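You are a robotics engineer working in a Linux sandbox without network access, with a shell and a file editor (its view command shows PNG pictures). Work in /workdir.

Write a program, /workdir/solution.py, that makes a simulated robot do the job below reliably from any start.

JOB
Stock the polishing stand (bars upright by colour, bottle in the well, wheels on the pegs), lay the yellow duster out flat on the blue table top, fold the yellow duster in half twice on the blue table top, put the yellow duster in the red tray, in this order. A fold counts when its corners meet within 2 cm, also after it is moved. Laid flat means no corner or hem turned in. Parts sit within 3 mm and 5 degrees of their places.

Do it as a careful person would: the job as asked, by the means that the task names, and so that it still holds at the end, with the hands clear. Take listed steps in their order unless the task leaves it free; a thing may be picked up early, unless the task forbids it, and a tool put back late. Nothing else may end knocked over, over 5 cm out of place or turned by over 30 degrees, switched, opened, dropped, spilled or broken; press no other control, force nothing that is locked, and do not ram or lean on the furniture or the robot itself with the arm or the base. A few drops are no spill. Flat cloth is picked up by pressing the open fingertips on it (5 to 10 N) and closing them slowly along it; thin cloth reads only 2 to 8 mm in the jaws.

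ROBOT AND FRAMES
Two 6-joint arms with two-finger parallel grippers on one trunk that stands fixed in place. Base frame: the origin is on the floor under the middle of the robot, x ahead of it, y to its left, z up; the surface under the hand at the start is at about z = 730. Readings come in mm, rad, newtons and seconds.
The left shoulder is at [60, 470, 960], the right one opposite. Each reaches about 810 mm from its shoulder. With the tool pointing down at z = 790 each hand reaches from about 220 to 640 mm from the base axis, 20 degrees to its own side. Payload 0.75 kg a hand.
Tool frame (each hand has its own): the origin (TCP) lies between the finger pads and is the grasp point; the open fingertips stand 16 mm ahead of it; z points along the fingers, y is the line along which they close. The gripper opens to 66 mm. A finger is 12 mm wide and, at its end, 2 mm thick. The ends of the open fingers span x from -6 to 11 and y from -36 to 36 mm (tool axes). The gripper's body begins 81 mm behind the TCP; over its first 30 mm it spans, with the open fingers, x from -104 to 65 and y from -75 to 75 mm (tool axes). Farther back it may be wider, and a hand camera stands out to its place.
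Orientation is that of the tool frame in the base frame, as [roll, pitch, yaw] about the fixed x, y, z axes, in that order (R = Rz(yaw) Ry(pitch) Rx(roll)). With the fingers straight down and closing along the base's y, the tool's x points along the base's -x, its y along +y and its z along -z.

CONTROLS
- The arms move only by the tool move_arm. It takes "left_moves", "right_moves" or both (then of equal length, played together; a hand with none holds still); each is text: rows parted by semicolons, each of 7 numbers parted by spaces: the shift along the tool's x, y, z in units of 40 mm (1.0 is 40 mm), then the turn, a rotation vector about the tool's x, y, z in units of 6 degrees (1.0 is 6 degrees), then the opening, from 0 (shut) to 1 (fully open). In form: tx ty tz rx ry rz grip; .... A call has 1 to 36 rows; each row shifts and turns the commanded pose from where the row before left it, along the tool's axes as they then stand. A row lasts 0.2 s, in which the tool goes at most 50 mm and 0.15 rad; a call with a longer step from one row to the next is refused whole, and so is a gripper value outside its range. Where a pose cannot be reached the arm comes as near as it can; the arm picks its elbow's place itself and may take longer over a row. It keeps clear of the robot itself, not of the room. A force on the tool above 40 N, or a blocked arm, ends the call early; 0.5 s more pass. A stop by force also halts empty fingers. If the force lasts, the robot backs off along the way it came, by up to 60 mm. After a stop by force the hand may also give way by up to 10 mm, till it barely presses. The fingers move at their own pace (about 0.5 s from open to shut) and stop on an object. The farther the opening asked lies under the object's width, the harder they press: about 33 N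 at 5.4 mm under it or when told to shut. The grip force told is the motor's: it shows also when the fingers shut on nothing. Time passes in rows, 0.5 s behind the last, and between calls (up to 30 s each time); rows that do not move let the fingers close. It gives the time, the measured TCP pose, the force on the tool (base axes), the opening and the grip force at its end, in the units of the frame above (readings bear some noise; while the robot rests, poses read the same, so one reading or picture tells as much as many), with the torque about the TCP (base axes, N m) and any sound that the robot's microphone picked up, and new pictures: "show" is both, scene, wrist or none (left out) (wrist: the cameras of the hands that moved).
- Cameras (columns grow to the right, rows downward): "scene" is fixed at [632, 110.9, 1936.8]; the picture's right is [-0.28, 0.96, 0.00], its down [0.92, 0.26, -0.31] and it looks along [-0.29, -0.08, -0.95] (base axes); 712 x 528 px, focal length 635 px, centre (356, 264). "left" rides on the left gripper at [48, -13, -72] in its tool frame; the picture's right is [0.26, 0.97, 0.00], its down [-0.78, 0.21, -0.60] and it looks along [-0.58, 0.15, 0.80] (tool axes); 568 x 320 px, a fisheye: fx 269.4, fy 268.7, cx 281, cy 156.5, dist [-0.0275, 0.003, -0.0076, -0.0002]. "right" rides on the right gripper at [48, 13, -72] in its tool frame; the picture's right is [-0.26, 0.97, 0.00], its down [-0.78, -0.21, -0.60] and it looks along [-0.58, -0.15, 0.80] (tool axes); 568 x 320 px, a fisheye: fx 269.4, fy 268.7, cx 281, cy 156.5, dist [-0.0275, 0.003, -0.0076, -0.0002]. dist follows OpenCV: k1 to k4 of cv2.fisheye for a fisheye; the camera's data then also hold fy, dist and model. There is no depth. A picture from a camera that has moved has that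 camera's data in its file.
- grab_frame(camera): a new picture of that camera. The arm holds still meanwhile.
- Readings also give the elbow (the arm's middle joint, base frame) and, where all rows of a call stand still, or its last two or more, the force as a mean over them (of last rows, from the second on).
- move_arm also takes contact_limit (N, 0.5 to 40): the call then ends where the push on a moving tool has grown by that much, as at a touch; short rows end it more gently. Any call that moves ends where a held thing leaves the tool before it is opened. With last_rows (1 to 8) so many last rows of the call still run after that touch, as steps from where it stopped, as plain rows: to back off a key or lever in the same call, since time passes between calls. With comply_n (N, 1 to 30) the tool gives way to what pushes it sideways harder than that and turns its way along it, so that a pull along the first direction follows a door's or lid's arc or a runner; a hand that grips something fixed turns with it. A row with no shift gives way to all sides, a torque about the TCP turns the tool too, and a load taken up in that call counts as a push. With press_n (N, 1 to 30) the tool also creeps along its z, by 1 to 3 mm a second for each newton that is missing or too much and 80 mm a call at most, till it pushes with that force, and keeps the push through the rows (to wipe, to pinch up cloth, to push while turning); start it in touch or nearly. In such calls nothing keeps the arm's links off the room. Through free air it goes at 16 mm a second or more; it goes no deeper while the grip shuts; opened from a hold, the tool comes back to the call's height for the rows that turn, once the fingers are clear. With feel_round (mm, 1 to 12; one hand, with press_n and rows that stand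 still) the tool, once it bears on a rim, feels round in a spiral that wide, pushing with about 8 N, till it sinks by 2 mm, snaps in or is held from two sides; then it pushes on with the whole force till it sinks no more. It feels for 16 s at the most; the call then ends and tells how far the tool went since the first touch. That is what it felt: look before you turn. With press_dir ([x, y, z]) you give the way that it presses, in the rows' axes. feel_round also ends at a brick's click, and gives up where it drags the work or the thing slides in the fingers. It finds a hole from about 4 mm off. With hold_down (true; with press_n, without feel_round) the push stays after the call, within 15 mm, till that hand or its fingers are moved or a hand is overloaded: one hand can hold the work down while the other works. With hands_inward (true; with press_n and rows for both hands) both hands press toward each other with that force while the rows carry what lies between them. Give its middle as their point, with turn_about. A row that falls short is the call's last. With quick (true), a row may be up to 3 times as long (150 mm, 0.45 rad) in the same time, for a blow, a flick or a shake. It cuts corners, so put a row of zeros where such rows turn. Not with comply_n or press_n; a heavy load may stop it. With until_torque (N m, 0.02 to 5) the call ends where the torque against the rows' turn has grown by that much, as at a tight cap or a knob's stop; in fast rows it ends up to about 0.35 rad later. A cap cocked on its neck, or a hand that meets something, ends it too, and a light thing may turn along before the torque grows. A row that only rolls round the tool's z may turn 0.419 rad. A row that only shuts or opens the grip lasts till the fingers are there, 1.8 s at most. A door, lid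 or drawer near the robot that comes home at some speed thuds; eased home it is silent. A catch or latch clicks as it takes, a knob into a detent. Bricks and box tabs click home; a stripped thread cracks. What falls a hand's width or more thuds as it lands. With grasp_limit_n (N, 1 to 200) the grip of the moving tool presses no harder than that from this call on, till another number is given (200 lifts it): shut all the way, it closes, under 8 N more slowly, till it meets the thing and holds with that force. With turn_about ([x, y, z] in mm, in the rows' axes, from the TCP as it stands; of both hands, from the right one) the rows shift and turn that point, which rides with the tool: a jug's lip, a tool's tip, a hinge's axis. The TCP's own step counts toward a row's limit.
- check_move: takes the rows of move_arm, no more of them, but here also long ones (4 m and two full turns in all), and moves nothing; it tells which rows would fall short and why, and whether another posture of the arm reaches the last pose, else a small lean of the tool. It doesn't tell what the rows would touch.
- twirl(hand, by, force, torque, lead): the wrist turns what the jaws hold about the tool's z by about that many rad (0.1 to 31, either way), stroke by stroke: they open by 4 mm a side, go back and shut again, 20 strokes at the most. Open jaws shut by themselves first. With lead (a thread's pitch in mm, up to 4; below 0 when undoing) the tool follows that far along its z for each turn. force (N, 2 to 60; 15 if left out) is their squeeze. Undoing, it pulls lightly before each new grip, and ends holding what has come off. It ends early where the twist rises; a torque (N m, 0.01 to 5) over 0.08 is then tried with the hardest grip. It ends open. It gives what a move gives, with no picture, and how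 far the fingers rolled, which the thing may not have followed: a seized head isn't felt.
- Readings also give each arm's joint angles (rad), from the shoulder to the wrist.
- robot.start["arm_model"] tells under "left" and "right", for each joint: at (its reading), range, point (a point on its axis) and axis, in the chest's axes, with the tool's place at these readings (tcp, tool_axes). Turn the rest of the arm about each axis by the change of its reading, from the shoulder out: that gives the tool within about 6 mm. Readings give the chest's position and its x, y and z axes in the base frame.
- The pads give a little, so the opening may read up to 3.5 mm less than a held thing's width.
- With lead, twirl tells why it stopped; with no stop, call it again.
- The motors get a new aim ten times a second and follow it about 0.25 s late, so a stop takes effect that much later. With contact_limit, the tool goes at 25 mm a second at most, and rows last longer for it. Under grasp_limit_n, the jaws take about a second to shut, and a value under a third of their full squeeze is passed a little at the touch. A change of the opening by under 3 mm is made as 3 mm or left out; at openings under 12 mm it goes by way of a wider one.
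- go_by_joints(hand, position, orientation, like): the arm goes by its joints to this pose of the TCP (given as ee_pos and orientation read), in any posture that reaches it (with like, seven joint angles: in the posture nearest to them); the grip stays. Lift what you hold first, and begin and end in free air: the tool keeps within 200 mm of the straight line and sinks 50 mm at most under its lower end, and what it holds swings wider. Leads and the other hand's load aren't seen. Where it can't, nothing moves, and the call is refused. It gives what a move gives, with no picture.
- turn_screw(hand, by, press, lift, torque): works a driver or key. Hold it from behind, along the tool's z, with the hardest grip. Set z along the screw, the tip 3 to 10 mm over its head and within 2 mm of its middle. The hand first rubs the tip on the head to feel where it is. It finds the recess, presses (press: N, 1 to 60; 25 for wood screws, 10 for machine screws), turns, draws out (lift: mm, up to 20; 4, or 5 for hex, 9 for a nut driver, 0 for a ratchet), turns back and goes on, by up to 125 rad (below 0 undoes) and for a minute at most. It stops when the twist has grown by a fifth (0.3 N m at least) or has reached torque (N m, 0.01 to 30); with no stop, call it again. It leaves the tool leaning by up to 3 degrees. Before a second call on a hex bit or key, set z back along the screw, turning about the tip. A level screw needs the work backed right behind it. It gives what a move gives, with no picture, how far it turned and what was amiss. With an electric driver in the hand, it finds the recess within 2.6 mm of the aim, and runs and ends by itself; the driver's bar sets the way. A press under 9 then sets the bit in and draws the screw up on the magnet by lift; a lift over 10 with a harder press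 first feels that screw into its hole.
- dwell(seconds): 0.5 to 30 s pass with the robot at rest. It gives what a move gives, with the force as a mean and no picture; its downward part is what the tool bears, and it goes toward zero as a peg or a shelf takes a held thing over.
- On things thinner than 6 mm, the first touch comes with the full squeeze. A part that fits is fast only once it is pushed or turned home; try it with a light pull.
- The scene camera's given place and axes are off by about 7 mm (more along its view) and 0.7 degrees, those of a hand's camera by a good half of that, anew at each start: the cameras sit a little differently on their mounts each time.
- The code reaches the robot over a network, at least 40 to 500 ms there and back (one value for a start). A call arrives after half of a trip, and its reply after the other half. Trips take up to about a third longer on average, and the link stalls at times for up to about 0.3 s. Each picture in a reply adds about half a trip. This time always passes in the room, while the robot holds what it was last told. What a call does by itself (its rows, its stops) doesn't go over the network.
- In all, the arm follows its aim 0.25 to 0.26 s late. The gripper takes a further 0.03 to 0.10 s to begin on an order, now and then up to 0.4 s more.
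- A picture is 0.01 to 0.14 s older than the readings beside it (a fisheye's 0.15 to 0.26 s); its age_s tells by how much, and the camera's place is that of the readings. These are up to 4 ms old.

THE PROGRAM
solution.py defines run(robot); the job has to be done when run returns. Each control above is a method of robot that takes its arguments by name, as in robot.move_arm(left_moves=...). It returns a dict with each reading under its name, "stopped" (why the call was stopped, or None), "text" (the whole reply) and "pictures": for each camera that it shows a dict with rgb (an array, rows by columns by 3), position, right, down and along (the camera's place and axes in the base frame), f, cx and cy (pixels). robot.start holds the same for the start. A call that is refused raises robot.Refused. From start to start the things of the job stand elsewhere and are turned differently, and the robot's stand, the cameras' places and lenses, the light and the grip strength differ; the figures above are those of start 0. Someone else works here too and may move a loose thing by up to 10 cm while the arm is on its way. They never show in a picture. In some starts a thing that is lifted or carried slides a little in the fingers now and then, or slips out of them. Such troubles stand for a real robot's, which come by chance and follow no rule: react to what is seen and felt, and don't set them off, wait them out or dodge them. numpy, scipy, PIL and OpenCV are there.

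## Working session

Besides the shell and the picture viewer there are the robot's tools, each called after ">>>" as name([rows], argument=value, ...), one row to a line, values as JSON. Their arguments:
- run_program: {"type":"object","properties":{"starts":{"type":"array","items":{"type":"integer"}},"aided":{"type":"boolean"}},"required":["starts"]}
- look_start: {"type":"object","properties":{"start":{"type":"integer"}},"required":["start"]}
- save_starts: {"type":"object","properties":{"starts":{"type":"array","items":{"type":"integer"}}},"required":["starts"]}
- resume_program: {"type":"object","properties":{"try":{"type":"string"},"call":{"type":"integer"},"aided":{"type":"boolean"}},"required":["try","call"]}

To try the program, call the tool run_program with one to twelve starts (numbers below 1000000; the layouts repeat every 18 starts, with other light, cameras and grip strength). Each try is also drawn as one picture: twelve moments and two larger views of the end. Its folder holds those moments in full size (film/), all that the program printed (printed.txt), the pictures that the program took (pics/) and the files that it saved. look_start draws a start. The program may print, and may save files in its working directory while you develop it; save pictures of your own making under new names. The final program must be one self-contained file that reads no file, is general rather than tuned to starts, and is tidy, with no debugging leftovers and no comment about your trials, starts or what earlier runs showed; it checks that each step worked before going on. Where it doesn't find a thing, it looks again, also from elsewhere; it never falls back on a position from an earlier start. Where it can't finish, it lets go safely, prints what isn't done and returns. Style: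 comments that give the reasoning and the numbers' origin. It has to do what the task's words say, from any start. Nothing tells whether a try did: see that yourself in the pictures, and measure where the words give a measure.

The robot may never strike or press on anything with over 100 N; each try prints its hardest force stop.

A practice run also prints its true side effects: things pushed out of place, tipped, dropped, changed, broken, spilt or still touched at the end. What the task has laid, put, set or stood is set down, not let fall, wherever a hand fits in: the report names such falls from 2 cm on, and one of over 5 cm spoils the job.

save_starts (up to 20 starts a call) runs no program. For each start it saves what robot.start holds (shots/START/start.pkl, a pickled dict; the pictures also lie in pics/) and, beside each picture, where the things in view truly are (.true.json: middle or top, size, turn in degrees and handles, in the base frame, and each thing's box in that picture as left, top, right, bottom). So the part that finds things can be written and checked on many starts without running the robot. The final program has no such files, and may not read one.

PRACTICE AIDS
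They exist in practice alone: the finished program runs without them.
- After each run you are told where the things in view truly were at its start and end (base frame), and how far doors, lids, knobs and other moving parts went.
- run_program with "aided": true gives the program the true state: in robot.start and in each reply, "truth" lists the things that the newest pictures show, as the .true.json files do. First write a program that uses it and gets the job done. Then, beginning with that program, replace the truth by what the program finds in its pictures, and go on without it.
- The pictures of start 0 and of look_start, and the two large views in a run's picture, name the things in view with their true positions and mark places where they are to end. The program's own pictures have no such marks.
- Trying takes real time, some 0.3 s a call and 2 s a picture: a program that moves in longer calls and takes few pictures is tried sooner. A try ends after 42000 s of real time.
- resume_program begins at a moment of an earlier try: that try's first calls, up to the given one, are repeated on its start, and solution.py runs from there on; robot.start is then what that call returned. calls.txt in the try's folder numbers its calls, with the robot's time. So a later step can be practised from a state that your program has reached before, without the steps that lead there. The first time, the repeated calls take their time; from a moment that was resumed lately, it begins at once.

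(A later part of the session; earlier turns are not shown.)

```bash
cd /workdir/dev && cat > t123.py <<'EOF'
from dry import *
def world(T):
    d=np.array([T[0]-493,T[1]-230,0.]); w=restore('/workdir/runs/162_start89/ck360.pkl'); w.given['table']=w.given['table']+d; w.given['stand']=w.given['stand']+d; w.tray=w.tray.moved(d)
    for p in w.seated: p.__init__(p.colour,p.pose.moved(d))
    return w
def gazing(w,arm,eye,target,rightward):
    sight=unit(target-eye); right=unit(rightward-rightward@sight*sight)
    return Pose(eye,np.c_[right,np.cross(sight,right),sight]@rot((-21*DEG,0,0)))*w.mount(arm).inv()
TS=((493,230),(493,180),(493,80),(442,30),(442,130),(393,30),(393,80))
if __name__=='__main__':
  for T in TS:
    w=world(T); cols=w.obstacles(); print(T,'bed',w.bed)
    for side in (-1,1):
        t=at(w.bed+(side*126,0),0); o=[]
        for arm in w.arms:
          for r in (1,-1):
            ok=[]
            for d in (-60,0,40,80,120,160,200):
                p=gazing(w,arm,t+(-side*d,0,220),t,np.array([0,r,0.])); ps=[p.moved((0,y,0)) for y in (-90,90)]
                if min(map(arm.room,ps))>.03 and min(cols.clearance(q(hand_points(66))) for q in ps)>15: ok.append(d)
            o.append('%s%+d %s'%(arm.name[0],r,ok))
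        print('   side',side,o)
    w.rolls=dict(left=0,right=0); y=w.rim_before((400,0))[1]+26-146
    print('   fwd',[x for x in range(430,520,10) if w.within_reach(at((x,y),22),266)],[x for x in range(230,300,10) if w.within_reach(at((x,y),152),266)])
EOF
python3 t123.py
```

```text
(493, 230) bed [418.7 227.5]
   side -1 ['l+1 [-60, 0, 40, 80, 120]', 'l-1 [-60, 0, 40, 80]', 'r+1 []', 'r-1 []']
   side 1 ['l+1 [80, 120, 160, 200]', 'l-1 [0, 40, 80, 120]', 'r+1 []', 'r-1 []']
   fwd [] [230, 240, 250, 260, 270, 280, 290]
(493, 180) bed [418.7 177.5]
   side -1 ['l+1 [-60, 0, 40, 80]', 'l-1 [-60, 0, 40, 80, 120]', 'r+1 []', 'r-1 []']
   side 1 ['l+1 [80, 120, 160, 200]', 'l-1 [0, 40, 80, 120, 160, 200]', 'r+1 []', 'r-1 []']
   fwd [] [230, 240, 250, 260, 270, 280, 290]
(493, 80) bed [418.7  77.5]
   side -1 ['l+1 [-60, 0]', 'l-1 [-60, 0, 40, 80]', 'r+1 []', 'r-1 []']
   side 1 ['l+1 [160, 200]', 'l-1 [80, 120, 160, 200]', 'r+1 []', 'r-1 []']
   fwd [] [230, 240, 250, 260, 270, 280, 290]
(442, 30) bed [412.   27.5]
   side -1 ['l+1 [-60]', 'l-1 [-60, 0, 40]', 'r+1 []', 'r-1 [-60]']
   side 1 ['l+1 []', 'l-1 [120, 160, 200]', 'r+1 []', 'r-1 []']
   fwd [] [230, 240, 250, 260, 270, 280, 290]
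(442, 130) bed [412.  127.5]
   side -1 ['l+1 [-60, 0, 40]', 'l-1 [-60, 0, 40, 80, 120, 160]', 'r+1 []', 'r-1 []']
   side 1 ['l+1 [120, 160, 200]', 'l-1 [40, 80, 120, 160, 200]', 'r+1 []', 'r-1 []']
   fwd [] [230, 240, 250, 260, 270, 280, 290]
(393, 30) bed [412.   27.5]
   side -1 ['l+1 [-60]', 'l-1 [-60, 0, 40]', 'r+1 []', 'r-1 [-60]']
   side 1 ['l+1 []', 'l-1 [120, 160, 200]', 'r+1 []', 'r-1 []']
   fwd [480, 490, 500, 510] [230, 240, 250, 260, 270, 280, 290]
(393, 80) bed [412.   77.5]
   side -1 ['l+1 [-60, 0]', 'l-1 [-60, 0, 40, 80]', 'r+1 []', 'r-1 []']
   side 1 ['l+1 [160, 200]', 'l-1 [40, 80, 120, 160, 200]', 'r+1 []', 'r-1 []']
   fwd [480, 490, 500, 510] [230, 240, 250, 260, 270, 280, 290]
```

```bash
cd /workdir/dev && cat > t124.py <<'EOF'
"""T states that show a true long hem"""
from dry import *
S=pickle.load(open('states.pkl','rb')); out=[]
def true_hems(s):
    o=s['outline']; c=s['c'][:,:2]; r=[]
    for k in range(4):
        if norm(o-c[k]).min()>10: continue
        for j in (k-1,k-3):
            w=unit(c[j]-c[k]); L=norm(c[j]-c[k]); d=np.array([norm(o-c[k]-t*w).min() for t in np.arange(0,L,10)]); n=np.argmax(np.r_[d>16,True])*10
            if L>215 and n>185: r.append((k,int(min(n,L)),round(angle_of(left_of(w)*np.sign(left_of(w)@(o.mean(0)-c[k])))/DEG)))
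    return r
if __name__=='__main__':
  n=0
  for s in S:
    if s['next']!='T' or not s['done']: continue
    n+=1; th=true_hems(s)
    if not th: continue
    w=restore(s['d']+'/ck%03d.pkl'%s['n']); c=cloth_in(load(s['d']+'/v%03d.pkl'%s['n']),2)
    cs=[(k,round(q.angle/DEG),round(float(q.doubt),1),round(float(q.chance),1)) for k in {t[0] for t in th} for q in c.corners() if norm(q.point-s['c'][k,:2])<25]
    print(s['d'][-3:],s['n'],s['flats'],s['done'][-6:],round(s['share']*100),'Ty',round(s['T'][1]),'true',th,'corners',cs,'hems',[(round(h.length),round(angle_of(h.inward)/DEG),round(float(h.chance),1)) for h in c.hems() if h.length>150])
  print(n)
EOF
python3 t124.py
```

```text
109 338 1 TTTTT 40 Ty 35 true [(1, 280, 159), (2, 280, 159)] corners [(1, 148, 10.5, 0.0), (2, 20, 15.8, 0.4)] hems [(310, -53, 0.0)]
110 599 2 TRWL 46 Ty 130 true [(1, 190, -165)] corners [(1, 120, 7.6, 0.0)] hems [(277, 7, 0.2), (275, 7, -0.0)]
111 556 0 T!TTTW 67 Ty 232 true [(0, 220, 87), (1, 277, 87)] corners [(0, 90, 0.7, 0.8), (1, 113, 3.9, 0.1)] hems [(259, 90, 0.8)]
111 567 0 !TTTWT 48 Ty 232 true [(0, 279, 153), (1, 279, 153), (1, 269, 66), (2, 269, 66)] corners [(0, 37, 9.4, 0.4), (1, 107, 2.8, 0.2), (2, 53, 4.8, 0.8)] hems [(280, 153, 0.2), (247, 65, 0.2)]
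112 428 2 TTW 56 Ty 129 true [(0, 285, 83), (3, 285, 83)] corners [(0, 99, 1.3, 0.4), (3, 95, 1.4, 0.5)] hems [(284, 82, 0.5), (284, 83, 0.3), (205, -88, 0.6)]
112 439 2 TTWT 31 Ty 129 true [(2, 220, 114)] corners [(2, 126, 7.7, 0.0)] hems []
113 330 1 T 36 Ty 34 true [(1, 284, 161), (2, 284, 161), (2, 278, 162), (3, 278, 162)] corners [(1, 96, 1.6, 0.8), (2, 27, 11.0, 0.4), (3, 96, 1.6, 0.8)] hems [(281, 162, 0.8), (306, -56, 0.1)]
113 461 1 TTWWWW 67 Ty 34 true [(0, 254, -86)] corners [(0, 104, 3.1, 0.1)] hems [(256, -85, 0.1), (260, -82, 0.3), (158, 80, 0.0)]
113 483 1 WWWWTT 58 Ty 34 true [(0, 210, -63)] corners [] hems [(151, -1, 0.3), (299, 161, 0.3)]
115 391 1 TTTWT 38 Ty 79 true [(1, 269, -51), (2, 269, -51), (2, 280, 160), (3, 280, 160)] corners [(2, 15, 19.1, 0.6), (3, 147, 9.0, 0.0)] hems [(315, -45, 0.1)]
115 592 2 TTT 55 Ty 79 true [(1, 262, -56), (2, 262, -56), (2, 286, 176), (3, 286, 176)] corners [(1, 98, 1.6, 0.6), (2, 58, 5.4, 0.5), (3, 95, 1.2, 0.7)] hems [(255, -59, 0.6), (285, 175, 0.7)]
115 603 2 TTTT 54 Ty 79 true [(0, 267, -63), (1, 267, -63), (1, 279, 20), (2, 279, 20), (2, 220, 18)] corners [(0, 48, 6.9, 0.4), (1, 95, 1.3, 0.5), (2, 49, 7.1, 0.6)] hems [(283, 25, 0.5), (274, -65, 0.5)]
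116 402 1 TT 33 Ty 181 true [(1, 277, -63), (2, 277, -63)] corners [(1, 111, 4.5, 0.0), (2, 31, 9.9, 0.8)] hems [(195, 133, 0.1)]
116 486 1 TW!WTW 67 Ty 181 true [(2, 263, 92), (3, 263, 92)] corners [(2, 110, 2.9, 0.1), (3, 118, 4.8, 0.1)] hems [(163, -95, 0.6), (200, 175, 0.6), (256, 90, 0.1)]
116 558 1 TTTWTT 55 Ty 181 true [(1, 223, 145), (2, 223, 145)] corners [(1, 160, 9.5, 0.0), (2, 100, 2.6, 0.3)] hems []
116 630 1 TTTTTW 47 Ty 181 true [(0, 265, 102), (3, 265, 102)] corners [(0, 98, 3.5, 0.1), (3, 101, 2.3, 0.3)] hems [(258, 103, 0.1), (256, -61, 0.6), (265, 99, 0.3)]
116 658 1 TTTWTW 49 Ty 181 true [(0, 274, 91), (3, 274, 91)] corners [(0, 97, 2.6, 0.2), (3, 107, 3.9, 0.2)] hems [(269, 88, 0.1), (283, -76, 0.6), (271, 88, 0.2)]
118 356 1 TTW!TW 44 Ty 79 true [(0, 255, 85), (1, 255, 85)] corners [(0, 73, 4.2, 0.8), (1, 98, 1.4, 0.2)] hems [(271, 82, 0.8), (269, 85, 0.4)]
118 389 1 !TWTTT 31 Ty 79 true [(0, 224, -48), (3, 224, -48)] corners [(0, 59, 4.7, 0.3), (3, 152, 8.0, 0.0)] hems []
120 192 0 T 33 Ty 32 true [(1, 190, 155)] corners [(1, 47, 7.0, 0.3)] hems [(243, -45, 0.5)]
120 214 0 TTT 32 Ty 32 true [(0, 276, -41), (1, 276, -41)] corners [(0, 30, 7.7, 0.6), (1, 136, 7.6, 0.0)] hems []
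120 331 1 T 47 Ty 32 true [(1, 281, 170)] corners [(1, 97, 1.2, 0.5)] hems [(265, 169, 0.5), (288, 171, 0.4), (294, -41, 0.1)]
120 342 1 TT 33 Ty 32 true [(1, 261, -50), (3, 272, -51)] corners [(1, 132, 7.3, 0.0), (3, 132, 7.3, 0.0)] hems [(308, 157, 0.1)]
120 353 1 TTT 36 Ty 32 true [(0, 263, 154), (1, 263, 154)] corners [(0, 42, 7.9, 0.6)] hems [(286, -41, 0.1)]
120 538 2 TTTTT 41 Ty 32 true [(3, 210, 168)] corners [(3, 132, 6.0, 0.0)] hems [(165, 114, 0.4), (314, -42, 0.1)]
120 560 2 TTTTTT 47 Ty 32 true [(2, 264, 163)] corners [(2, 152, 10.2, 0.0)] hems [(215, 28, 0.6), (252, -60, 0.6), (253, -59, 0.3)]
121 308 1 TT!TT 36 Ty 128 true [(1, 200, -48)] corners [(1, 105, 5.7, 0.2)] hems []
121 319 1 TT!TTT 36 Ty 128 true [(0, 269, 158), (0, 250, 155), (3, 269, 158)] corners [(0, 50, 5.8, 0.3), (3, 125, 7.5, 0.0)] hems [(309, -50, 0.1)]
121 490 1 TTTTTT 37 Ty 128 true [(0, 280, 160), (1, 280, 160)] corners [(0, 35, 8.5, 0.3), (1, 98, 2.4, 0.5)] hems [(273, 161, 0.5)]
121 518 1 TTTTTW 64 Ty 128 true [(0, 210, -121), (2, 279, 88), (3, 279, 88)] corners [(0, 90, 0.5, 0.5), (2, 93, 1.8, 0.5), (3, 99, 2.3, 0.5)] hems [(281, 88, 0.5), (174, -124, 0.5), (280, 90, 0.3), (160, -3, 0.5)]
121 580 1 TWTWLL 52 Ty 128 true [(2, 288, 173), (3, 288, 173)] corners [(2, 96, 2.5, 0.3), (3, 92, 0.5, 0.7)] hems [(160, -98, 0.3), (291, 173, 0.7), (288, 172, 0.4), (296, 1, 0.6), (295, -1, 0.4), (166, -101, 0.6)]
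128 209 0 T 44 Ty 130 true [(0, 263, 75), (0, 190, 170), (3, 263, 75)] corners [(0, 106, 3.2, 0.5), (3, 42, 8.3, 0.4)] hems [(261, 167, 0.5)]
135 207 0 T 44 Ty 32 true [(1, 267, 157), (2, 267, 157)] corners [(1, 62, 4.7, 0.3), (2, 122, 8.2, 0.0)] hems [(171, 25, 0.2), (266, -57, 0.2)]
135 218 0 TT 46 Ty 32 true [(0, 271, 154), (3, 271, 154)] corners [(0, 108, 3.5, 0.2), (3, 77, 3.5, 0.6)] hems [(269, 152, 0.3), (165, 82, 0.2), (274, 150, 0.6), (168, 85, 0.4)]
137 272 0 !TWWIL 69 Ty 127 true [(2, 283, -88), (3, 283, -88)] corners [(2, 89, 0.7, 1.0), (3, 63, 6.1, 0.2)] hems [(204, -1, 0.2), (280, -88, 1.0), (220, 175, 1.0), (219, -179, 0.3), (263, 91, 0.3)]
138 209 0 T 39 Ty 31 true [(1, 259, 157), (2, 259, 157)] corners [(1, 47, 7.8, 0.3)] hems [(299, 163, 0.1)]
140 262 0 TTWT 43 Ty 177 true [(0, 256, -67), (3, 256, -67)] corners [(0, 39, 9.2, 0.8)] hems []
145 282 0 L!W!L! 67 Ty 33 true [(2, 279, 90), (3, 279, 90)] corners [(2, 89, 0.7, 0.8), (3, 100, 3.8, 0.7)] hems [(225, -179, 0.8), (273, 90, 0.8), (155, 9, 0.2), (302, -76, 0.2), (151, 5, 0.7)]
148 257 0 TWLRW 62 Ty 130 true [(1, 271, -126), (2, 271, -126)] corners [(1, 112, 3.6, 0.1), (2, 90, 0.6, 0.9)] hems [(283, -127, 0.9), (282, -128, 0.6), (184, 134, 0.9), (221, 2, 0.2), (183, 139, 0.1)]
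148 279 0 WLRWTT 35 Ty 130 true [(0, 190, 134)] corners [(0, 37, 8.9, 0.3)] hems [(313, -67, 0.0)]
148 290 0 LRWTTT 36 Ty 130 true [(0, 190, 131)] corners [(0, 40, 7.0, 0.4)] hems [(312, -71, 0.0)]
151 239 0 TW 63 Ty 80 true [(2, 261, 160), (3, 261, 160)] corners [(2, 93, 0.7, 0.9), (3, 121, 4.4, 0.2)] hems [(265, 161, 0.9), (258, 166, 0.2)]
154 322 1 TRLW 45 Ty 77 true [(2, 275, -1), (3, 275, -1)] corners [(2, 103, 2.8, 0.2), (3, 91, 1.8, 0.3)] hems [(279, 1, 0.3), (274, 0, 0.2), (204, 175, 0.7)]
156 242 0 T 35 Ty 34 true [(1, 258, 161), (2, 258, 161)] corners [(1, 50, 6.0, 0.2)] hems [(269, -49, 0.4)]
162 225 0 T 37 Ty 79 true [(1, 266, 148), (2, 266, 148)] corners [(1, 47, 7.5, 0.2), (2, 122, 4.8, 0.0)] hems [(271, -63, 0.3)]
168 296 0 TTTT 41 Ty 128 true [(0, 190, 108)] corners [(0, 78, 3.4, 0.4)] hems [(269, -60, 0.0)]
174 196 0 T 38 Ty 34 true [(1, 253, 157), (2, 253, 157)] corners [(2, 135, 5.7, 0.0)] hems [(153, -64, 0.2), (154, -32, 0.5)]
181 387 1 TW 59 Ty 32 true [(0, 271, 87), (1, 271, 87)] corners [(0, 104, 4.2, 0.2), (1, 110, 2.8, 0.3)] hems [(314, -77, 0.5), (215, 159, 0.5), (221, 82, 0.2), (205, 165, 0.3), (246, 88, 0.3)]
183 221 0 T 60 Ty 231 true [(0, 276, 163), (1, 276, 163)] corners [(0, 88, 0.7, 0.9), (1, 70, 3.5, 0.5)] hems [(300, -72, 0.5), (297, -74, 0.3), (208, 166, 0.5), (271, 163, 0.9), (273, 164, 0.6)]
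183 277 0 TTTWW 75 Ty 231 true [(0, 239, -167), (1, 239, -167)] corners [(0, 96, 1.2, 0.7), (1, 84, 1.0, 0.5)] hems [(160, -162, 0.5), (159, 6, 0.5), (260, -80, 0.5), (197, -169, 0.7), (212, 94, 0.7)]
183 380 0 !IWT!T 40 Ty 231 true [(3, 220, -68)] corners [] hems [(153, 77, 0.6)]
192 333 1 T!TWW 71 Ty 32 true [(1, 268, -93), (2, 268, -93)] corners [(1, 70, 4.1, 0.3), (2, 90, 0.6, 0.9)] hems [(252, -1, 0.3), (196, 167, 0.9), (191, 173, 0.1)]
192 377 1 WWTTTT 47 Ty 32 true [(0, 270, 129), (3, 270, 129)] corners [(0, 89, 1.2, 0.6), (3, 124, 6.3, 0.0)] hems [(268, -43, 0.2), (174, -144, 0.2), (173, -139, 0.6), (231, 129, 0.6), (269, -45, 0.5)]
194 249 0 TWL!L! 70 Ty 178 true [(2, 281, 82), (3, 281, 82)] corners [(2, 96, 1.2, 0.7), (3, 98, 1.9, 0.6)] hems [(279, 83, 0.5), (243, 171, 0.7), (281, 80, 0.7), (301, -85, 0.1)]
194 375 0 TTWT!T 46 Ty 178 true [(1, 200, 152)] corners [(1, 162, 10.0, 0.0)] hems [(189, 75, 0.4)]
197 487 0 TTTTRW 55 Ty 228 true [(0, 233, 131), (1, 233, 131)] corners [(0, 85, 1.4, 0.8), (1, 129, 6.2, 0.0)] hems [(221, 133, 0.8), (205, 89, 0.3)]
197 509 0 TTRWTT 32 Ty 228 true [(0, 220, 120)] corners [(0, 65, 5.7, 0.3)] hems [(158, -11, 0.1), (272, -73, 0.1)]
255
```

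```bash
cd /workdir && grep -h -B3 -A2 "passed its limit" runs/167_start183/out.txt runs/167_start197/out.txt | cut -c1-220; for d in runs/16[3-7]_start*; do n=${d##*start}; l=$((n%18)); if [ $l = 3 -o $l = 17 -o $l = 8 -o $l = 14 ]; then grep -h "\] run [0-9.]* [0-9.]* [0-9.]* " $d/out.txt | sed "s/^/$n L$l /"; fi; done; sed -n 1,237p src/10_arm.py | grep -n "def \|limit"
```

```text
[323 777s 1826w] pinched left [ 0.8 -5.7  2. ] [-2.5  1.4  8.6] 1.30
[323 777s 1826w] run 0.00 188.94 401.41 152.64
[323 777s 1827w] CARRY TIGHT left 4.98 0.08
[325 787s 1875w] STOP stopped in row 2 (right hand): the force on the tool passed its limit 
[325 787s 1875w] LOST () ['<lambda>', 'lay_forward', 'fling', 'carry_both', 'bear']
[328 797s 1901w] AIM right [-44.   46.3  15. ]
--
[406 1035s 2329w] pressed left [290.  339.1 732.1] [-1.5 -0.4  2.1] [-1.3  2.2 14.6] heading -91.45 lean 0.00
[407 1037s 2339w] pinched left [-1.  -0.8  2.2] [-0.2  0.9  8.5] 2.30
[407 1037s 2339w] run 0.00 213.06 459.54 127.74
[409 1046s 2374w] STOP stopped in row 3 (right hand): the force on the tool passed its limit 
[409 1046s 2374w] LOST () ['<lambda>', 'lay_forward', 'fling', 'carry_both', 'bear']
[412 1054s 2393w] AIM right [-33.   29.1 -10.2]
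111 L3 [352 739s 1035w] run 0.00 233.33 432.70 137.16
111 L3 [454 1052s 1577w] run 0.00 212.24 456.06 127.77
111 L3 [621 1579s 2609w] run 0.00 257.86 432.68 136.82
111 L3 [698 1814s 3105w] run 0.00 254.68 455.93 126.86
111 L3 [775 2040s 3693w] run 0.00 257.23 455.92 126.85
147 L3 [260 522s 686w] run 0.00 225.40 432.91 137.38
152 L8 [352 885s 1212w] run 0.00 190.51 453.53 128.76
161 L17 [432 854s 1265w] run 0.00 250.84 431.18 136.87
165 L3 [283 604s 1169w] run 0.00 261.15 430.00 136.82
170 L8 [254 504s 977w] run 0.00 255.47 497.33 96.05
176 L14 [264 577s 1164w] run 0.00 220.09 455.77 127.50
183 L3 [323 777s 1826w] run 0.00 188.94 401.41 152.64
188 L8 [305 660s 1383w] run 0.00 196.55 455.47 128.45
197 L17 [407 1037s 2339w] run 0.00 213.06 459.54 127.74
9:    def __init__(self, name, start):
30:    def read(self, reply):
39:    def q(self):
43:    def pose(self):
46:    def joints_at(self, q):
52:    def forward(self, q):
56:    def solve(self, pose):
68:    def room(self, pose):
69:        """How far the joint nearest to its limit stays off it; below zero the pose is out of reach."""
73:    def play(self, q):
79:    def find_aim(self):
83:    def aims(self, path):
95:    def swing(self, goal, here=None, speed=34.0):
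100:        def along(part):
106:            def along(part):
112:def rows_needed(poses, speed):
118:def eased(rows):
126:def line(start, goal, speed=30.0):
131:def through(poses, speed=30.0):
138:    def __init__(self, robot):
143:    def other(self, arm):
146:    def play(self, paths, openings=None, pressing=False, **options):
176:    def send(self, rows, options):
203:    def regain_posture(self, arm, goal):
213:    def go(self, arm, *goals, speed=30.0, opening=None, **options):
218:    def hold_still(self, openings, rows=1, **options):
224:    def press(self, arm, force, way):
230:    def settle(self, goals, within=1.2, tries=3):
```

```bash
cd /workdir
python3 - <<'EOF'
import re
def sub(f,a,b,n=1):
    t=open(f).read(); assert t.count(a)>=1,(f,a); open(f,'w').write(t.replace(a,b,n))
f='src/60_hands.py'
sub(f,'''        columns, points, ahead = self.obstacles(), hand_points(span), bearing(arm, spot)
        options = []
''','''        columns, ahead, options = self.obstacles(), bearing(arm, spot), []
        # Nothing else may stand between the fingertips either.
        points = np.vstack([hand_points(span), spaced((TIP_X, TIP_X), (-span / 2, span / 2), (TIP, TIP))])
''')
f='src/70_duster.py'
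sub(f,'''        while start < 80 and not self.within_reach(at(end - start * X, length + 40), apart):
            start += 5
''','''        while start < 80 and not (self.within_reach(at(end - start * X, length + 40), apart)
                                  and self.right_reach(end - (start, apart / 2)) < 770):    # nearly straight, it can't fling
            start += 5
''')
sub(f,'''        self.true_hem = X
        self.fling(points, apart)
''','''        if apart > LONG_GRIP:
            self.true_hem = X
        self.fling(points, apart)
''')
sub(f,'''    def within_reach(self''','''    def right_reach(self, points):
        return norm(points - self.right.shoulder[:2])

    def within_reach(self''')
a=open(f).read(); i=a.index('    def facing('); j=a.index('    def slide(')
a=a[:i]+'''    def facing(self, cloth, hem):
        """The turn, and the place for the duster's middle, that bring a hem before both hands; or None.
        A turn by over 75 degrees crumples the duster, so a long hem is brought round in stages."""
        needed = -angle_of(hem.inward)
        stages = np.ceil(abs(needed) / (75 * DEG) + 1e-9)
        outline, ends = ((points - cloth.middle) @ rot_z(needed / stages)[:2, :2].T for points in (cloth.outline, np.array([hem.start, hem.end])))
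        near = self.bed[0] - SIDE / 2 + 8 if hem.length > LONG_GRIP else PLATFORM_X + 135     # close hands lean apart
        goal = np.array([min(near - (ends if stages == 1 else outline)[:, 0].min(), self.farthest + 10 - outline[:, 0].max()),
                         self.lane[0] + 28 / stages - outline[:, 1].min()])
        helps = self.right_reach(goal + ends).min() < 665 if stages == 1 else hem.length > LONG_GRIP
        fits = goal[1] + outline[:, 1].max() < self.lane[1] + 10 * stages
        return (needed / stages, goal) if helps and fits and (abs(needed) > 10 * DEG or norm(goal - cloth.middle) > 12) else None

'''+a[j:]
open(f,'w').write(a)
sub(f,'''        self.go(arm, hovering(arm.pose, FLIGHT), speed=15)
        self.true_hem = X

    def trail(self, cloth, deeper, repeats):
        """Hang the duster from one of its tips, which untangles it, and lay it out from there."""
''','''        self.go(arm, hovering(arm.pose, FLIGHT), speed=15)

    def bring_round(self, cloth, hem):
        angle, goal = self.facing(cloth, hem)
        self.slide(cloth, angle, goal)
        self.true_hem = rot_z(angle)[:2, :2] @ hem.inward

    def likely_tips(self, cloth, repeats):
        """The outline's corners, the most promising to hang the duster from first, after so many trails in a row."""
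        def merit(corner):
            # Only a diagonal is that long, and the duster would hang in the same pleats from either of its ends.
            return corner.chance - (repeats > 0 and norm(cloth.outline - corner.point).max() > 1.25 * SIDE)

        corners, skip = sorted(cloth.corners(), key=merit, reverse=True), repeats % 4 // 2
        return corners[skip:] + corners[:skip]

    def trail(self, cloth, corners, deeper):
        """Hang the duster from the first of these corners that is in reach, which untangles it, and lay it out from there."""
''')
sub(f,'''                  for corner in sorted(cloth.corners(), key=lambda corner: -corner.chance)]
        skip = max(0, repeats - 1) % 3          # taken by the same tip again, it falls the same way
        places = places[skip:] + places[:skip]
''','''                  for corner in corners]
''')
sub(f,'''self.trail(cloth, 2 * deeper, done[len(done.rstrip("T!")):].count("T"))''','''self.trail(cloth, self.likely_tips(cloth, done[len(done.rstrip("T!")):].count("T")), 2 * deeper)''')
sub(f,'''        trust = {"O": 0.6, "F": 0.6, "W": 0.2}.get(last, 0.0)
''','''        trust = {"O": (0.6, 0.6), "F": (0.6, 0.6), "W": (0.2, 0.5)}.get(last, (0.0, 0.0))     # for a part of it, and for all
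''')
sub(f,'''hem.chance + trust * (hem.inward''','''hem.chance + trust[int(hem.length > SIDE - 50)] * (hem.inward''')
sub(f,'''return "R", lambda: self.slide(cloth, *self.facing(cloth, hem))''','''return "R", lambda: self.bring_round(cloth, hem)''',2)
sub(f,'''        for hem in hems if "R" not in done[-2:] else ():
            if self.facing(cloth, hem):
''','''        for hem in hems:
            under_way = hem.inward @ self.true_hem > 0.9 > hem.inward[0] and "RRR" not in done[-4:]
            if (under_way or "R" not in done[-2:]) and self.facing(cloth, hem):
''')
sub(f,'''    def spread(self):
        """Lay the duster out flat. Returns its outline.
''','''    def spread(self, done=""):
        """Lay the duster out flat, going on from the moves `done`. Returns its outline.
''')
sub(f,'''        done, area = "", 0.0
''','''        area = 0.0
''')
f='src/80_fold.py'
a=open(f).read(); i=a.index('    def fold_first('); j=a.index('    def overhang(')
a=a[:i]+'''    def gazing(self, arm, eye, target, rightward):
        """The pose whose camera is at `eye`, has the picture's right toward `rightward`, and sees `target`
        half way between the fingertips and the picture's top."""
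        sight = unit(target - eye)
        right = unit(rightward - rightward @ sight * sight)
        return Pose(eye, np.c_[right, np.cross(sight, right), sight] @ rot((-21 * DEG, 0, 0))) * self.mount(arm).inv()

    def corner_heights(self, cloth, side):
        """How high the right and the left corner of the far (`side` 1) or the near (-1) hem stand. Between two
        pictures from places side by side, an edge shifts the more, the higher it is."""
        arm, ahead, base, height = self.left, cloth.frame()[1], 180.0, 220.0
        corners, left = cloth.quad(), np.r_[left_of(ahead), 0]
        corners = sorted(corners[np.argsort(side * corners @ ahead)[2:]], key=lambda corner: corner @ left[:2])
        target = at(np.mean(corners, 0) - 20 * side * ahead, 0)
        pose, seen = self.gazing(arm, at(target[:2] - (40 + 80 * side) * ahead, height), target, -left), []
        for way in (-1, 1):
            self.fly(arm, pose.moved(way * base / 2 * left), opening=FULL_OPEN)
            seen.append(cloth_in(self.look(arm), 0))
        note("HEM VIEWS", side, [each.view.number for each in seen if each], np.round(corners, 1).tolist())
        if not all(seen):
            return np.zeros(2)
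        shifts = np.array([norm(afar.outline[afar.free & (norm(afar.outline - corner) < 60)][:, None] - above.outline).min(1).max(initial=0)
                           for corner, (above, afar) in zip(corners, (seen, seen[::-1]))])
        return height * shifts / (base + shifts)

    def spine_place(self, side):
        """Where the first fold has to lie if the hems are to end up beyond it (`side` 1) or before it (-1)."""
        x = max(PLATFORM_X + 140, self.tray.p[0] - TRAY_HALF + 5) + (HALF - 14) * (side < 0)
        return np.array([x, self.rim_before((x + 60 * side, 0))[1] + OVERHANG + RAMP_LOSS - HALF])

    def choose_side(self, cloth):
        """Decide which half is to come on top. A creased corner that stands up does little harm there, but underneath
        it is tucked in, the left one most easily."""
        self.open_side = 1
        if self.right_reach(self.spine_place(-1) - (HALF - 13) * Y) < 735:
            near, far = (self.corner_heights(cloth, side) for side in (-1, 1))
            near, far = true_heights(self, near, far)  # dbg
            self.open_side = 1 if norm(near * (0.8, 1)) < norm(far * (0.8, 1)) else -1

    def fold_first(self, cloth):
        """Lift the duster by its middle line, so that the halves hang down evenly and no corner is bent in the jaws.
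        Then draw it onto the table with the hems trailing."""
        self.choose_side(cloth)
        side, ahead, corners = self.open_side, cloth.frame()[1], cloth.quad()
        right, left = (corners[np.argsort(way * corners @ left_of(ahead))[:2]].mean(0) for way in (1, -1))
        # The second fold's bend takes more of the outer layer, so the top one is set a little to the right.
        across = unit(left - right - 3 * side * ahead)
        # The first fold's bend takes 9 mm more of the half that comes to lie underneath.
        centre, width = cloth.chord((left + right) / 2 + 4.5 * side * ahead, across, 24)
        pair = self.best_pair(*(self.pinch_options(arm, centre + (way * (width / 2 - 13) + 2) * across, across, (0,), SPINE_SPAN)
                                for arm, way in zip(self.arms, (1, -1))))
        if not pair:
            self.slide(cloth, -angle_of(ahead), self.bed - (5, 8))
            raise Lost
        # The slack that the duster lay with is drawn out, so that the fold runs straight between the hands.
        apart = self.pinch_both(*pair[1:], SPINE_SPAN, together=True) + np.clip(0.7 * (SIDE - width), 0, 6)
        goals = {arm: arm.pose.raised(TABLE_Z + 32 - tips(arm)[2]) for arm in self.arms}
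        for _ in range(2):              # the aims have crept under the table top, so the first call falls short
            self.bear({arm: line(arm.pose, goal, 10) for arm, goal in goals.items()})
        end, here, behind = self.spine_place(side), (tips(self.left) + tips(self.right)) / 2, side * X
        run = min(230.0, self.farthest - 70 - end[0] if side > 0 else end[0] - self.bed[0] + HALF + 15)
        while run > 155 and self.right_reach(end + run * behind - apart / 2 * Y) > 740:     # farther out the hand has to lean too much
            run -= 5
        note("run", run, "side", side)
        points = [at(here, 70), at(here, HALF + 26), *(at(end + step * behind, height + TRAY_RIM / 2) for step, height in double_lay(run))]
        self.carry_both(points[:4], apart, 15, slope=TRAY_RIM / apart)
        self.carry_both(points[4:], apart, 22, slope=TRAY_RIM / apart)
        # The rear fingers stay while the jaws open, and then stroke down what stood in them.
        widths = (13.0, 32.0, 50.0)
        self.play({arm: [arm.pose.moved(np.r_[-width / 2 * behind, 0]) for width in widths] for arm in self.arms}, dict.fromkeys(self.arms, widths))
        self.play({arm: through([arm.pose, *(levelled(arm.pose, at(tips(arm)[:2] - 28 * behind, floor + height)) for height in (12, 70))], 10)
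                   for arm, floor in zip(self.arms, (TRAY_RIM, 0))})

    def strip_ends(self, cloth):
        """The point at which the strip's middle line crosses the rim, and its right end. Both are taken from the
        open edge, on which the corners lie."""
        middle, ahead, _ = cloth.frame()
        left, out = left_of(ahead), self.open_side * ahead
        on_rim = middle + (self.rim_before(middle) - middle) @ left * left
        crossing = cloth_in(cloth.view, TRAY_RIM + 2).edge(on_rim - 14 * left, out, 8) + 14 * left - STRIP_HALF * out
        return crossing, cloth.edge(cloth.edge(middle - (HALF - 26) * left, out, 15) - STRIP_HALF * out, -left, 40)

'''+a[j:]
a=a.replace('''class Folder(Spreader):
''','''class Folder(Spreader):
    open_side = 1                       # 1 if the folded duster's hems face away from the robot, else -1
''')
a=a.replace('''    def is_flat(self''','''    def unfold(self):
        """Pinch the top layer alone, and lay the duster out by that. Returns the letter of that move, if any.

        Hung from any other place, a duster that has been folded falls into the same folds again.
        """
        cloth, away = self.duster(), self.open_side > 0
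        _, ahead, size = cloth.frame()
        if size[0] > HALF + 45 or cloth.area < 0.8 * size.prod():
            return ""
        if cloth.middle[1] < self.lane[1]:
            self.slide(cloth, -angle_of(ahead), (self.bed[0] - HALF + 45 * (not away), self.lane[0] + 25) + size / 2)
            self.release()
            cloth = self.duster()
            corners = cloth.rectangle()
            ways = unit(corners - np.roll(corners, 1, 0))
            hem = min((Hem(corners[k - 1] + 12 * ways[k], corners[k] - 12 * ways[k], 1, size[1] > LONG_GRIP) for k in range(4)),
                      key=lambda hem: self.open_side * hem.inward[0])
            hem = hem if away else Hem(hem.end, hem.start, -1, hem.whole)       # it starts at the corners, on the right
            grip = self.hem_grip(cloth, hem, True, 10, away)
            if grip:
                self.lay_forward(hem, grip, True) if away else self.lay_back(hem, grip)
                return "W" if not hem.whole else "F" if away else "L"
        self.trail(cloth, sorted(cloth.corners(), key=lambda corner: corner.point @ (-self.open_side, 1)), 12)
        return "T"

    def is_flat(self''')
open(f,'w').write(a)
sub('src/90_job.py','''        while not self.fold_and_stow(self.spread()):
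            print("The duster came out untidy, and is spread anew.")
''','''        begun = ""
        while not self.fold_and_stow(self.spread(begun)):
            print("The duster came out untidy, and is spread anew.")
            begun = ""
            with suppress(Failed):
                begun = self.unfold()
            note("UNFOLDED", begun)
            self.release()
''')
EOF
cat > dev/main_f.py <<'EOF'
LIMIT = 55 * 60
_next = Spreader.next_move
class Timeout(Exception): pass
def _limited(self, *a):
    if time.time() - _STATE['w0'] > LIMIT: raise Timeout
    return _next(self, *a)
Spreader.next_move = _limited
_run, _attempt = run, Worker.attempt
def _noted(self, work, words):
    ok = _attempt(self, work, words); note('DONE' if ok else 'UNDONE', words); checkpoint(self)
    return ok
Worker.attempt = _noted
def run(robot):
    try:
        _run(Spy(robot))
    except Exception:
        note(traceback.format_exc())
def true_corners(w): return np.array(true(w, 'yellow duster')[0]['own_corners']) - (0, 0, 730)
def true_heights(w, near, far):
    w.park(w.left)
    if not true(w, 'yellow duster'): w.look()
    a = true_corners(w); loc = a[:, :2] - a[:, :2].mean(0); z = np.array([a[np.argmax(loc @ s), 2] for s in ((-1, -1), (-1, 1), (1, -1), (1, 1))])
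    note('HEIGHTS', near, far, 'true', z)
    return z[:2] + 2, z[2:]
def packet_views(w, cloth, tag):
    q = cloth.rectangle(); m = q.mean(0); c = q[np.argmax((q - m) @ (w.open_side, -1))]; out = unit(c - m); t = at(c - 15 * out, 5); cols = w.obstacles(); ns = []
    for slant in (20, 42):
        best = None
        for a, dist, roll in itertools.product(w.arms, (150, 190, 230), np.arange(0, 360, 15) * DEG):
            p = w.gazing(a, t + dist * np.r_[np.sin(slant * DEG) * out, np.cos(slant * DEG)], t, rot_z(roll)[:, 0]); pts = p(hand_points(66))
            if a.room(p) > 0.05 and cols.clearance(pts) > 15 and pts[:, 2].min() > TABLE_Z + 35 and abs(wrap(heading_of(p) - bearing(a, p.p))) < 150 * DEG:
                cost = dist / 100 + np.arccos(-p.R[2, 2])
                if not best or cost < best[0]: best = cost, a, p
        if best:
            _, a, p = best; w.park(w.other(a)); w.fly(a, p, opening=66); ns.append(w.look(a).number)
    note('PACKET', tag, ns, list(map(float, c.round(1))), list(map(float, out.round(3)))); w.park()
_report = report
def report(w, tag, cloth, ok=None):
    _report(w, tag, cloth, ok)
    if tag == 'fold_second' and cloth.frame()[2].max() < 175: packet_views(w, cloth, tag)
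_fs = Folder.fold_and_stow
def _is_packet(w, cloth):
    a = np.array([t for t in pickle.load(open('v%03d.pkl' % cloth.view.number, 'rb'))['truth'] if t['name'] == 'yellow duster'][0]['own_corners'])
    return cloth.folded(HALF) and (norm(a[:, None] - a).max() < 22 and time.time() - _STATE['w0'] > 0.68 * LIMIT or cloth.middle[1] > w.lane[1])
Folder.is_packet = _is_packet
EOF
grep -n "_ordered\|order\b" dev/folds.py dev/exp.py | head; ./b.sh main_f; cat > dev/t125.py <<'EOF'
from t123 import *
lib.peek=lambda *a:None; import time; lib.time=time; lib.pickle=pickle; lib.true=lambda *a:[]
src=open('/workdir/dev/main_f.py').read(); exec(src[src.index('def packet_views'):src.index('_report =')],lib.__dict__)
for T in TS:
  print('T',T); d=np.array([T[0]-493,T[1]-230,0.])
  def W():
        w=world(T)
        def send(rows,o):
            for a in rows: a.width=a.opening=2.5
        w.send=send; play=w.play; w.worst=[]
        def p2(paths,openings=None,**o):
            cols=w.obstacles()
            for a,path in paths.items():
                ws=np.resize(np.atleast_1d((openings or {}).get(a,a.opening)),len(path)); c=min(cols.clearance(p(hand_points(x))) for p,x in zip(path,ws)); r=min(a.room(p) for p in path)
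                if c<12 or r<.03: w.worst.append('%d:%s%d/%.2f'%(len(w.log),a.name[0],c,r))
            return play(paths,openings,**o)
        w.play=p2
        for a in w.arms: a.find_aim=lambda:0
        return w
  def view(n,s,h):
        v=load('/workdir/runs/162_start89/v%d.pkl'%n); v.number=n; v.pose=v.pose.moved(s); return cloth_in(v,h)
  b0=restore('/workdir/runs/162_start89/ck360.pkl').bed
  lib.true_heights=lambda w,a,b:(w.park(w.left),np.ones(2),np.zeros(2))[1:]
  w=W(); c=view(360,np.r_[w.bed-b0-(6,4),0],2); w.look=lambda *a:c.view; w.fold_first(c); print('  F1',' '.join(w.worst))
  s=np.array([max(317,T[0]-143)-350,d[1],0])
  for side in (1,-1):
    w=W(); w.open_side=side; c=view(397,s,7.5); w.look=lambda a:(print('     ',a.name,(a.pose*w.mount(a)).p.round(),round(np.arccos(-a.pose.R[2,2])/DEG)),c.view)[1]; lib.packet_views(w,c,str(side)); print('  PV',' '.join(w.worst))
    for n in (380,397):
        w=W(); w.open_side=side; st=[view(n,s,5)]; w.duster=lambda:st[-1]; sl=w.slide
        def slide(c,a,g): sl(c,a,g); st.append(view(n,s+np.r_[g-c.middle,0],5))
        w.slide=slide; print('  UN',side,n,w.unfold(),' '.join(w.worst))
EOF
cd dev; time python3 t125.py 2>&1 | grep -v "HEM\|SLIDE\|pinched both\|STRAY" | cut -c1-150
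```

```text
dev/folds.py:114:    if not t or not hasattr(w, 'order'): return ''
dev/folds.py:115:    c = np.array(t[0]['own_corners'])[w.order]
dev/folds.py:121:def _ordered(w, cloth):
dev/folds.py:125:        w.order = [np.argmax(loc @ s) for s in ((-1, -1), (1, -1), (1, 1), (-1, 1))]
dev/folds.py:127:Folder.fold_first = _ordered
T (493, 230)
   run 155.00 side 1
  F1 
      left [517. 124. 876.] 6
   PACKET 1 [397] [490.0, 148.5] [0.739, -0.674]
  PV 
   run 0.00 226.18 460.06 127.32
  UN 1 380 F 16:r24/0.02
   run 0.00 94.84 461.49 136.92
  UN 1 397 W 
      left [318. 112. 876.] 4
      left [286.  74. 846.] 26
   PACKET -1 [397, 397] [341.7, 139.2] [-0.649, -0.761]
  PV 
   run 265.00 226.41
  UN -1 380 L 
   run 265.00 94.86
  UN -1 397 W 
T (493, 180)
   run 224.89 side -1
  F1 17:r33/-0.03 18:r10/-0.29
      left [517.  74. 876.] 6
   PACKET 1 [397] [490.0, 98.5] [0.739, -0.674]
  PV 
   run 0.00 226.18 499.07 96.36
  UN 1 380 F 
   run 0.00 94.84 461.49 136.92
  UN 1 397 W 
      left [318.  62. 876.] 4
      left [286.  24. 846.] 26
   PACKET -1 [397, 397] [341.7, 89.2] [-0.649, -0.761]
  PV 
   run 265.00 226.41
   HANDS TIGHT -0.46
  UN -1 380 L 
   run 265.00 94.86
  UN -1 397 W 
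T (493, 80)
   run 224.89 side -1
  F1 17:r62/-0.03 18:r52/-0.27
      right [517. -26. 876.] 13
   PACKET 1 [397] [490.0, -1.5] [0.739, -0.674]
  PV 
   run 0.00 226.18 532.86 58.72
  UN 1 380 F 18:r11/0.14
   run 0.00 94.84 461.49 136.92
  UN 1 397 W 
      left [318. -38. 876.] 4
      right [286. -76. 846.] 26
   PACKET -1 [397, 397] [341.7, -10.8] [-0.649, -0.761]
  PV 
   run 265.00 226.41
   HANDS TIGHT -0.53
  UN -1 380 L 
   run 265.00 94.86
  UN -1 397 W 
T (442, 30)
   run 203.00 side -1
  F1 17:r71/-0.01 18:r69/-0.27
      right [484. -76. 876.] 4
      right [ 520. -109.  846.] 27
   PACKET 1 [397, 397] [457.0, -51.5] [0.739, -0.674]
  PV 
   run 0.00 226.18 474.73 114.60
  UN 1 380 F 
   run 0.00 94.84 406.96 159.17
  UN 1 397 W 
      left [285. -88. 876.] 4
      right [ 236. -146.  876.] 26
   PACKET -1 [397, 397] [308.7, -60.8] [-0.649, -0.761]
  PV 
   run 265.00 226.41
   HANDS TIGHT -0.53
  UN -1 380 L 
   run 265.00 94.86
  UN -1 397 W 4:l85/0.03
T (442, 130)
   run 203.00 side -1
  F1 17:r48/-0.03 18:r42/-0.27
      left [484.  24. 876.] 10
   PACKET 1 [397] [457.0, 48.5] [0.739, -0.674]
  PV 
   run 0.00 226.18 474.73 114.60
  UN 1 380 F 
   run 0.00 94.84 406.96 159.17
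  UN 1 397 W 
      left [285.  12. 876.] 4
      left [253. -26. 846.] 26
   PACKET -1 [397, 397] [308.7, 39.2] [-0.649, -0.761]
  PV 
   run 265.00 226.41
   HANDS TIGHT -0.53
  UN -1 380 L 
   run 265.00 94.86
  UN -1 397 W 
T (393, 30)
   run 203.00 side -1
  F1 17:r52/-0.01 18:r20/-0.27
      right [484. -76. 876.] 4
      right [ 520. -109.  846.] 27
   PACKET 1 [397, 397] [457.0, -51.5] [0.739, -0.674]
  PV 
   run 1.25 226.18 406.76 147.39
  UN 1 380 F 
   run 1.25 94.84 399.00 162.88
   CARRY TIGHT right -4.65 0.06
  UN 1 397 W 17:l8/0.06 18:r-4/0.06 19:r-9/0.10
      left [285. -88. 876.] 4
      right [ 236. -146.  876.] 26
   PACKET -1 [397, 397] [308.7, -60.8] [-0.649, -0.761]
  PV 
   run 220.75 226.41
   HANDS TIGHT -0.53
  UN -1 380 L 
   run 220.75 94.86
  UN -1 397 W 4:l62/0.03
T (393, 80)
   run 203.00 side -1
  F1 17:r61/-0.05 18:r20/-0.27
      right [484. -26. 876.] 9
      right [540. -77. 876.] 30
   PACKET 1 [397, 397] [457.0, -1.5] [0.739, -0.674]
  PV 2:r7/0.18
   run 1.25 226.18 406.76 147.39
  UN 1 380 F 
   run 1.25 94.84 399.00 162.88
   CARRY TIGHT right -5.86 0.05
  UN 1 397 W 18:r-5/0.05 19:r-9/0.05
      left [285. -38. 876.] 4
      right [253. -76. 846.] 27
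   PACKET -1 [397, 397] [308.7, -10.8] [-0.649, -0.761]
  PV 
   run 220.75 226.41
   HANDS TIGHT -0.53
  UN -1 380 L 
   run 220.75 94.86
  UN -1 397 W 
real	0m50.531s
user	0m50.582s
sys	0m0.182s
```

```bash
cd /workdir && grep -h -B1 "HANDS TIGHT" runs/16[4-7]*/out.txt | cut -c1-100 | head -20; grep -h "CARRY TIGHT" runs/16[4-7]*/out.txt | cut -c1-100 | head -30; cd dev; cat > /tmp/q.py <<'EOF'
from t123 import *
for T in TS:
    w=world(T); e=w.spine_place(-1); cols=w.obstacles(); p=e+(53,-133)
    print(T,e.round(),round(w.right_reach(p)),[(l,round(min(w.right.room(tips_at(at(p,z),np.pi/2,l*DEG)) for z in (12,70)),2),round(cols.clearance(tips_at(at(p,12),np.pi/2,l*DEG)(hand_points(50))))) for l in range(6,55,6)])
for apart in (190,210,226,240,250,262):
    print(apart,[round(hands_gaps(*([tips_at(at((0,s*apart/2),50),-s*np.pi/2,max(0,least_lean(apart)),0,r*DEG*s-s*TOE)] for s in (1,-1))).min()) for r in (-10,0,10)])
EOF
PYTHONPATH=. python3 /tmp/q.py
```

```text
[230 437s 804w] CARRY TIGHT left 1.63 0.29
[230 437s 804w] HANDS TIGHT 9.27
--
[273 512s 916w] run 223.14 47.32
[273 512s 917w] HANDS TIGHT 3.58
--
[241 481s 961w] run 265.00 190.54
[241 481s 963w] HANDS TIGHT 9.73
--
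[244 446s 818w] run 265.00 115.77
[244 446s 820w] HANDS TIGHT 6.44
--
[216 470s 594w] run 265.00 176.39
[216 470s 595w] HANDS TIGHT 9.04
--
[243 474s 614w] run 265.00 50.08
[243 474s 615w] HANDS TIGHT 5.45
--
[237 512s 1076w] run 265.00 199.62
[237 512s 1078w] HANDS TIGHT 9.14
[230 437s 804w] CARRY TIGHT left 1.63 0.29
[323 682s 1477w] CARRY TIGHT left -1.25 0.27
[298 561s 967w] CARRY TIGHT right 7.86 0.06
[252 537s 1100w] CARRY TIGHT left -0.14 0.35
[365 826s 1752w] CARRY TIGHT left 4.18 0.04
[231 555s 999w] CARRY TIGHT right 7.66 0.19
[277 578s 795w] CARRY TIGHT right 1.37 0.06
[225 452s 653w] CARRY TIGHT right 1.82 0.06
[260 607s 795w] CARRY TIGHT left 7.49 0.24
[277 671s 1001w] CARRY TIGHT right 1.39 0.17
[328 799s 982w] CARRY TIGHT left 6.59 -0.10
[232 454s 671w] CARRY TIGHT left 14.65 -0.05
[456 930s 1503w] CARRY TIGHT right 7.69 0.08
[315 704s 1484w] CARRY TIGHT right -3.34 0.05
[317 779s 1485w] CARRY TIGHT left 15.23 -0.03
[453 1140s 2889w] CARRY TIGHT left -6.19 0.05
[323 777s 1827w] CARRY TIGHT left 4.98 0.08
[257 571s 1194w] CARRY TIGHT left 14.85 -0.03
[289 674s 1637w] CARRY TIGHT left 1.94 0.18
[281 580s 1134w] CARRY TIGHT left 4.75 -0.09
[282 680s 1613w] CARRY TIGHT left -2.41 0.27
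[437 1204s 3274w] CARRY TIGHT right 7.55 0.19
[241 502s 1192w] CARRY TIGHT left -16.70 -0.07
[378 952s 2170w] CARRY TIGHT right 1.78 0.06Traceback (most recent call last):
  File "/tmp/q.py", line 1, in <module>
    from t123 import *
  File "/workdir/dev/t123.py", line 1, in <module>
    from dry import *
  File "/workdir/dev/dry.py", line 2, in <module>
    from off import *
  File "/workdir/dev/off.py", line 1, in <module>
    from lib import *
  File "/workdir/dev/lib.py", line 9, in <module>
    import cv2
ModuleNotFoundError: No module named 'cv2'
```

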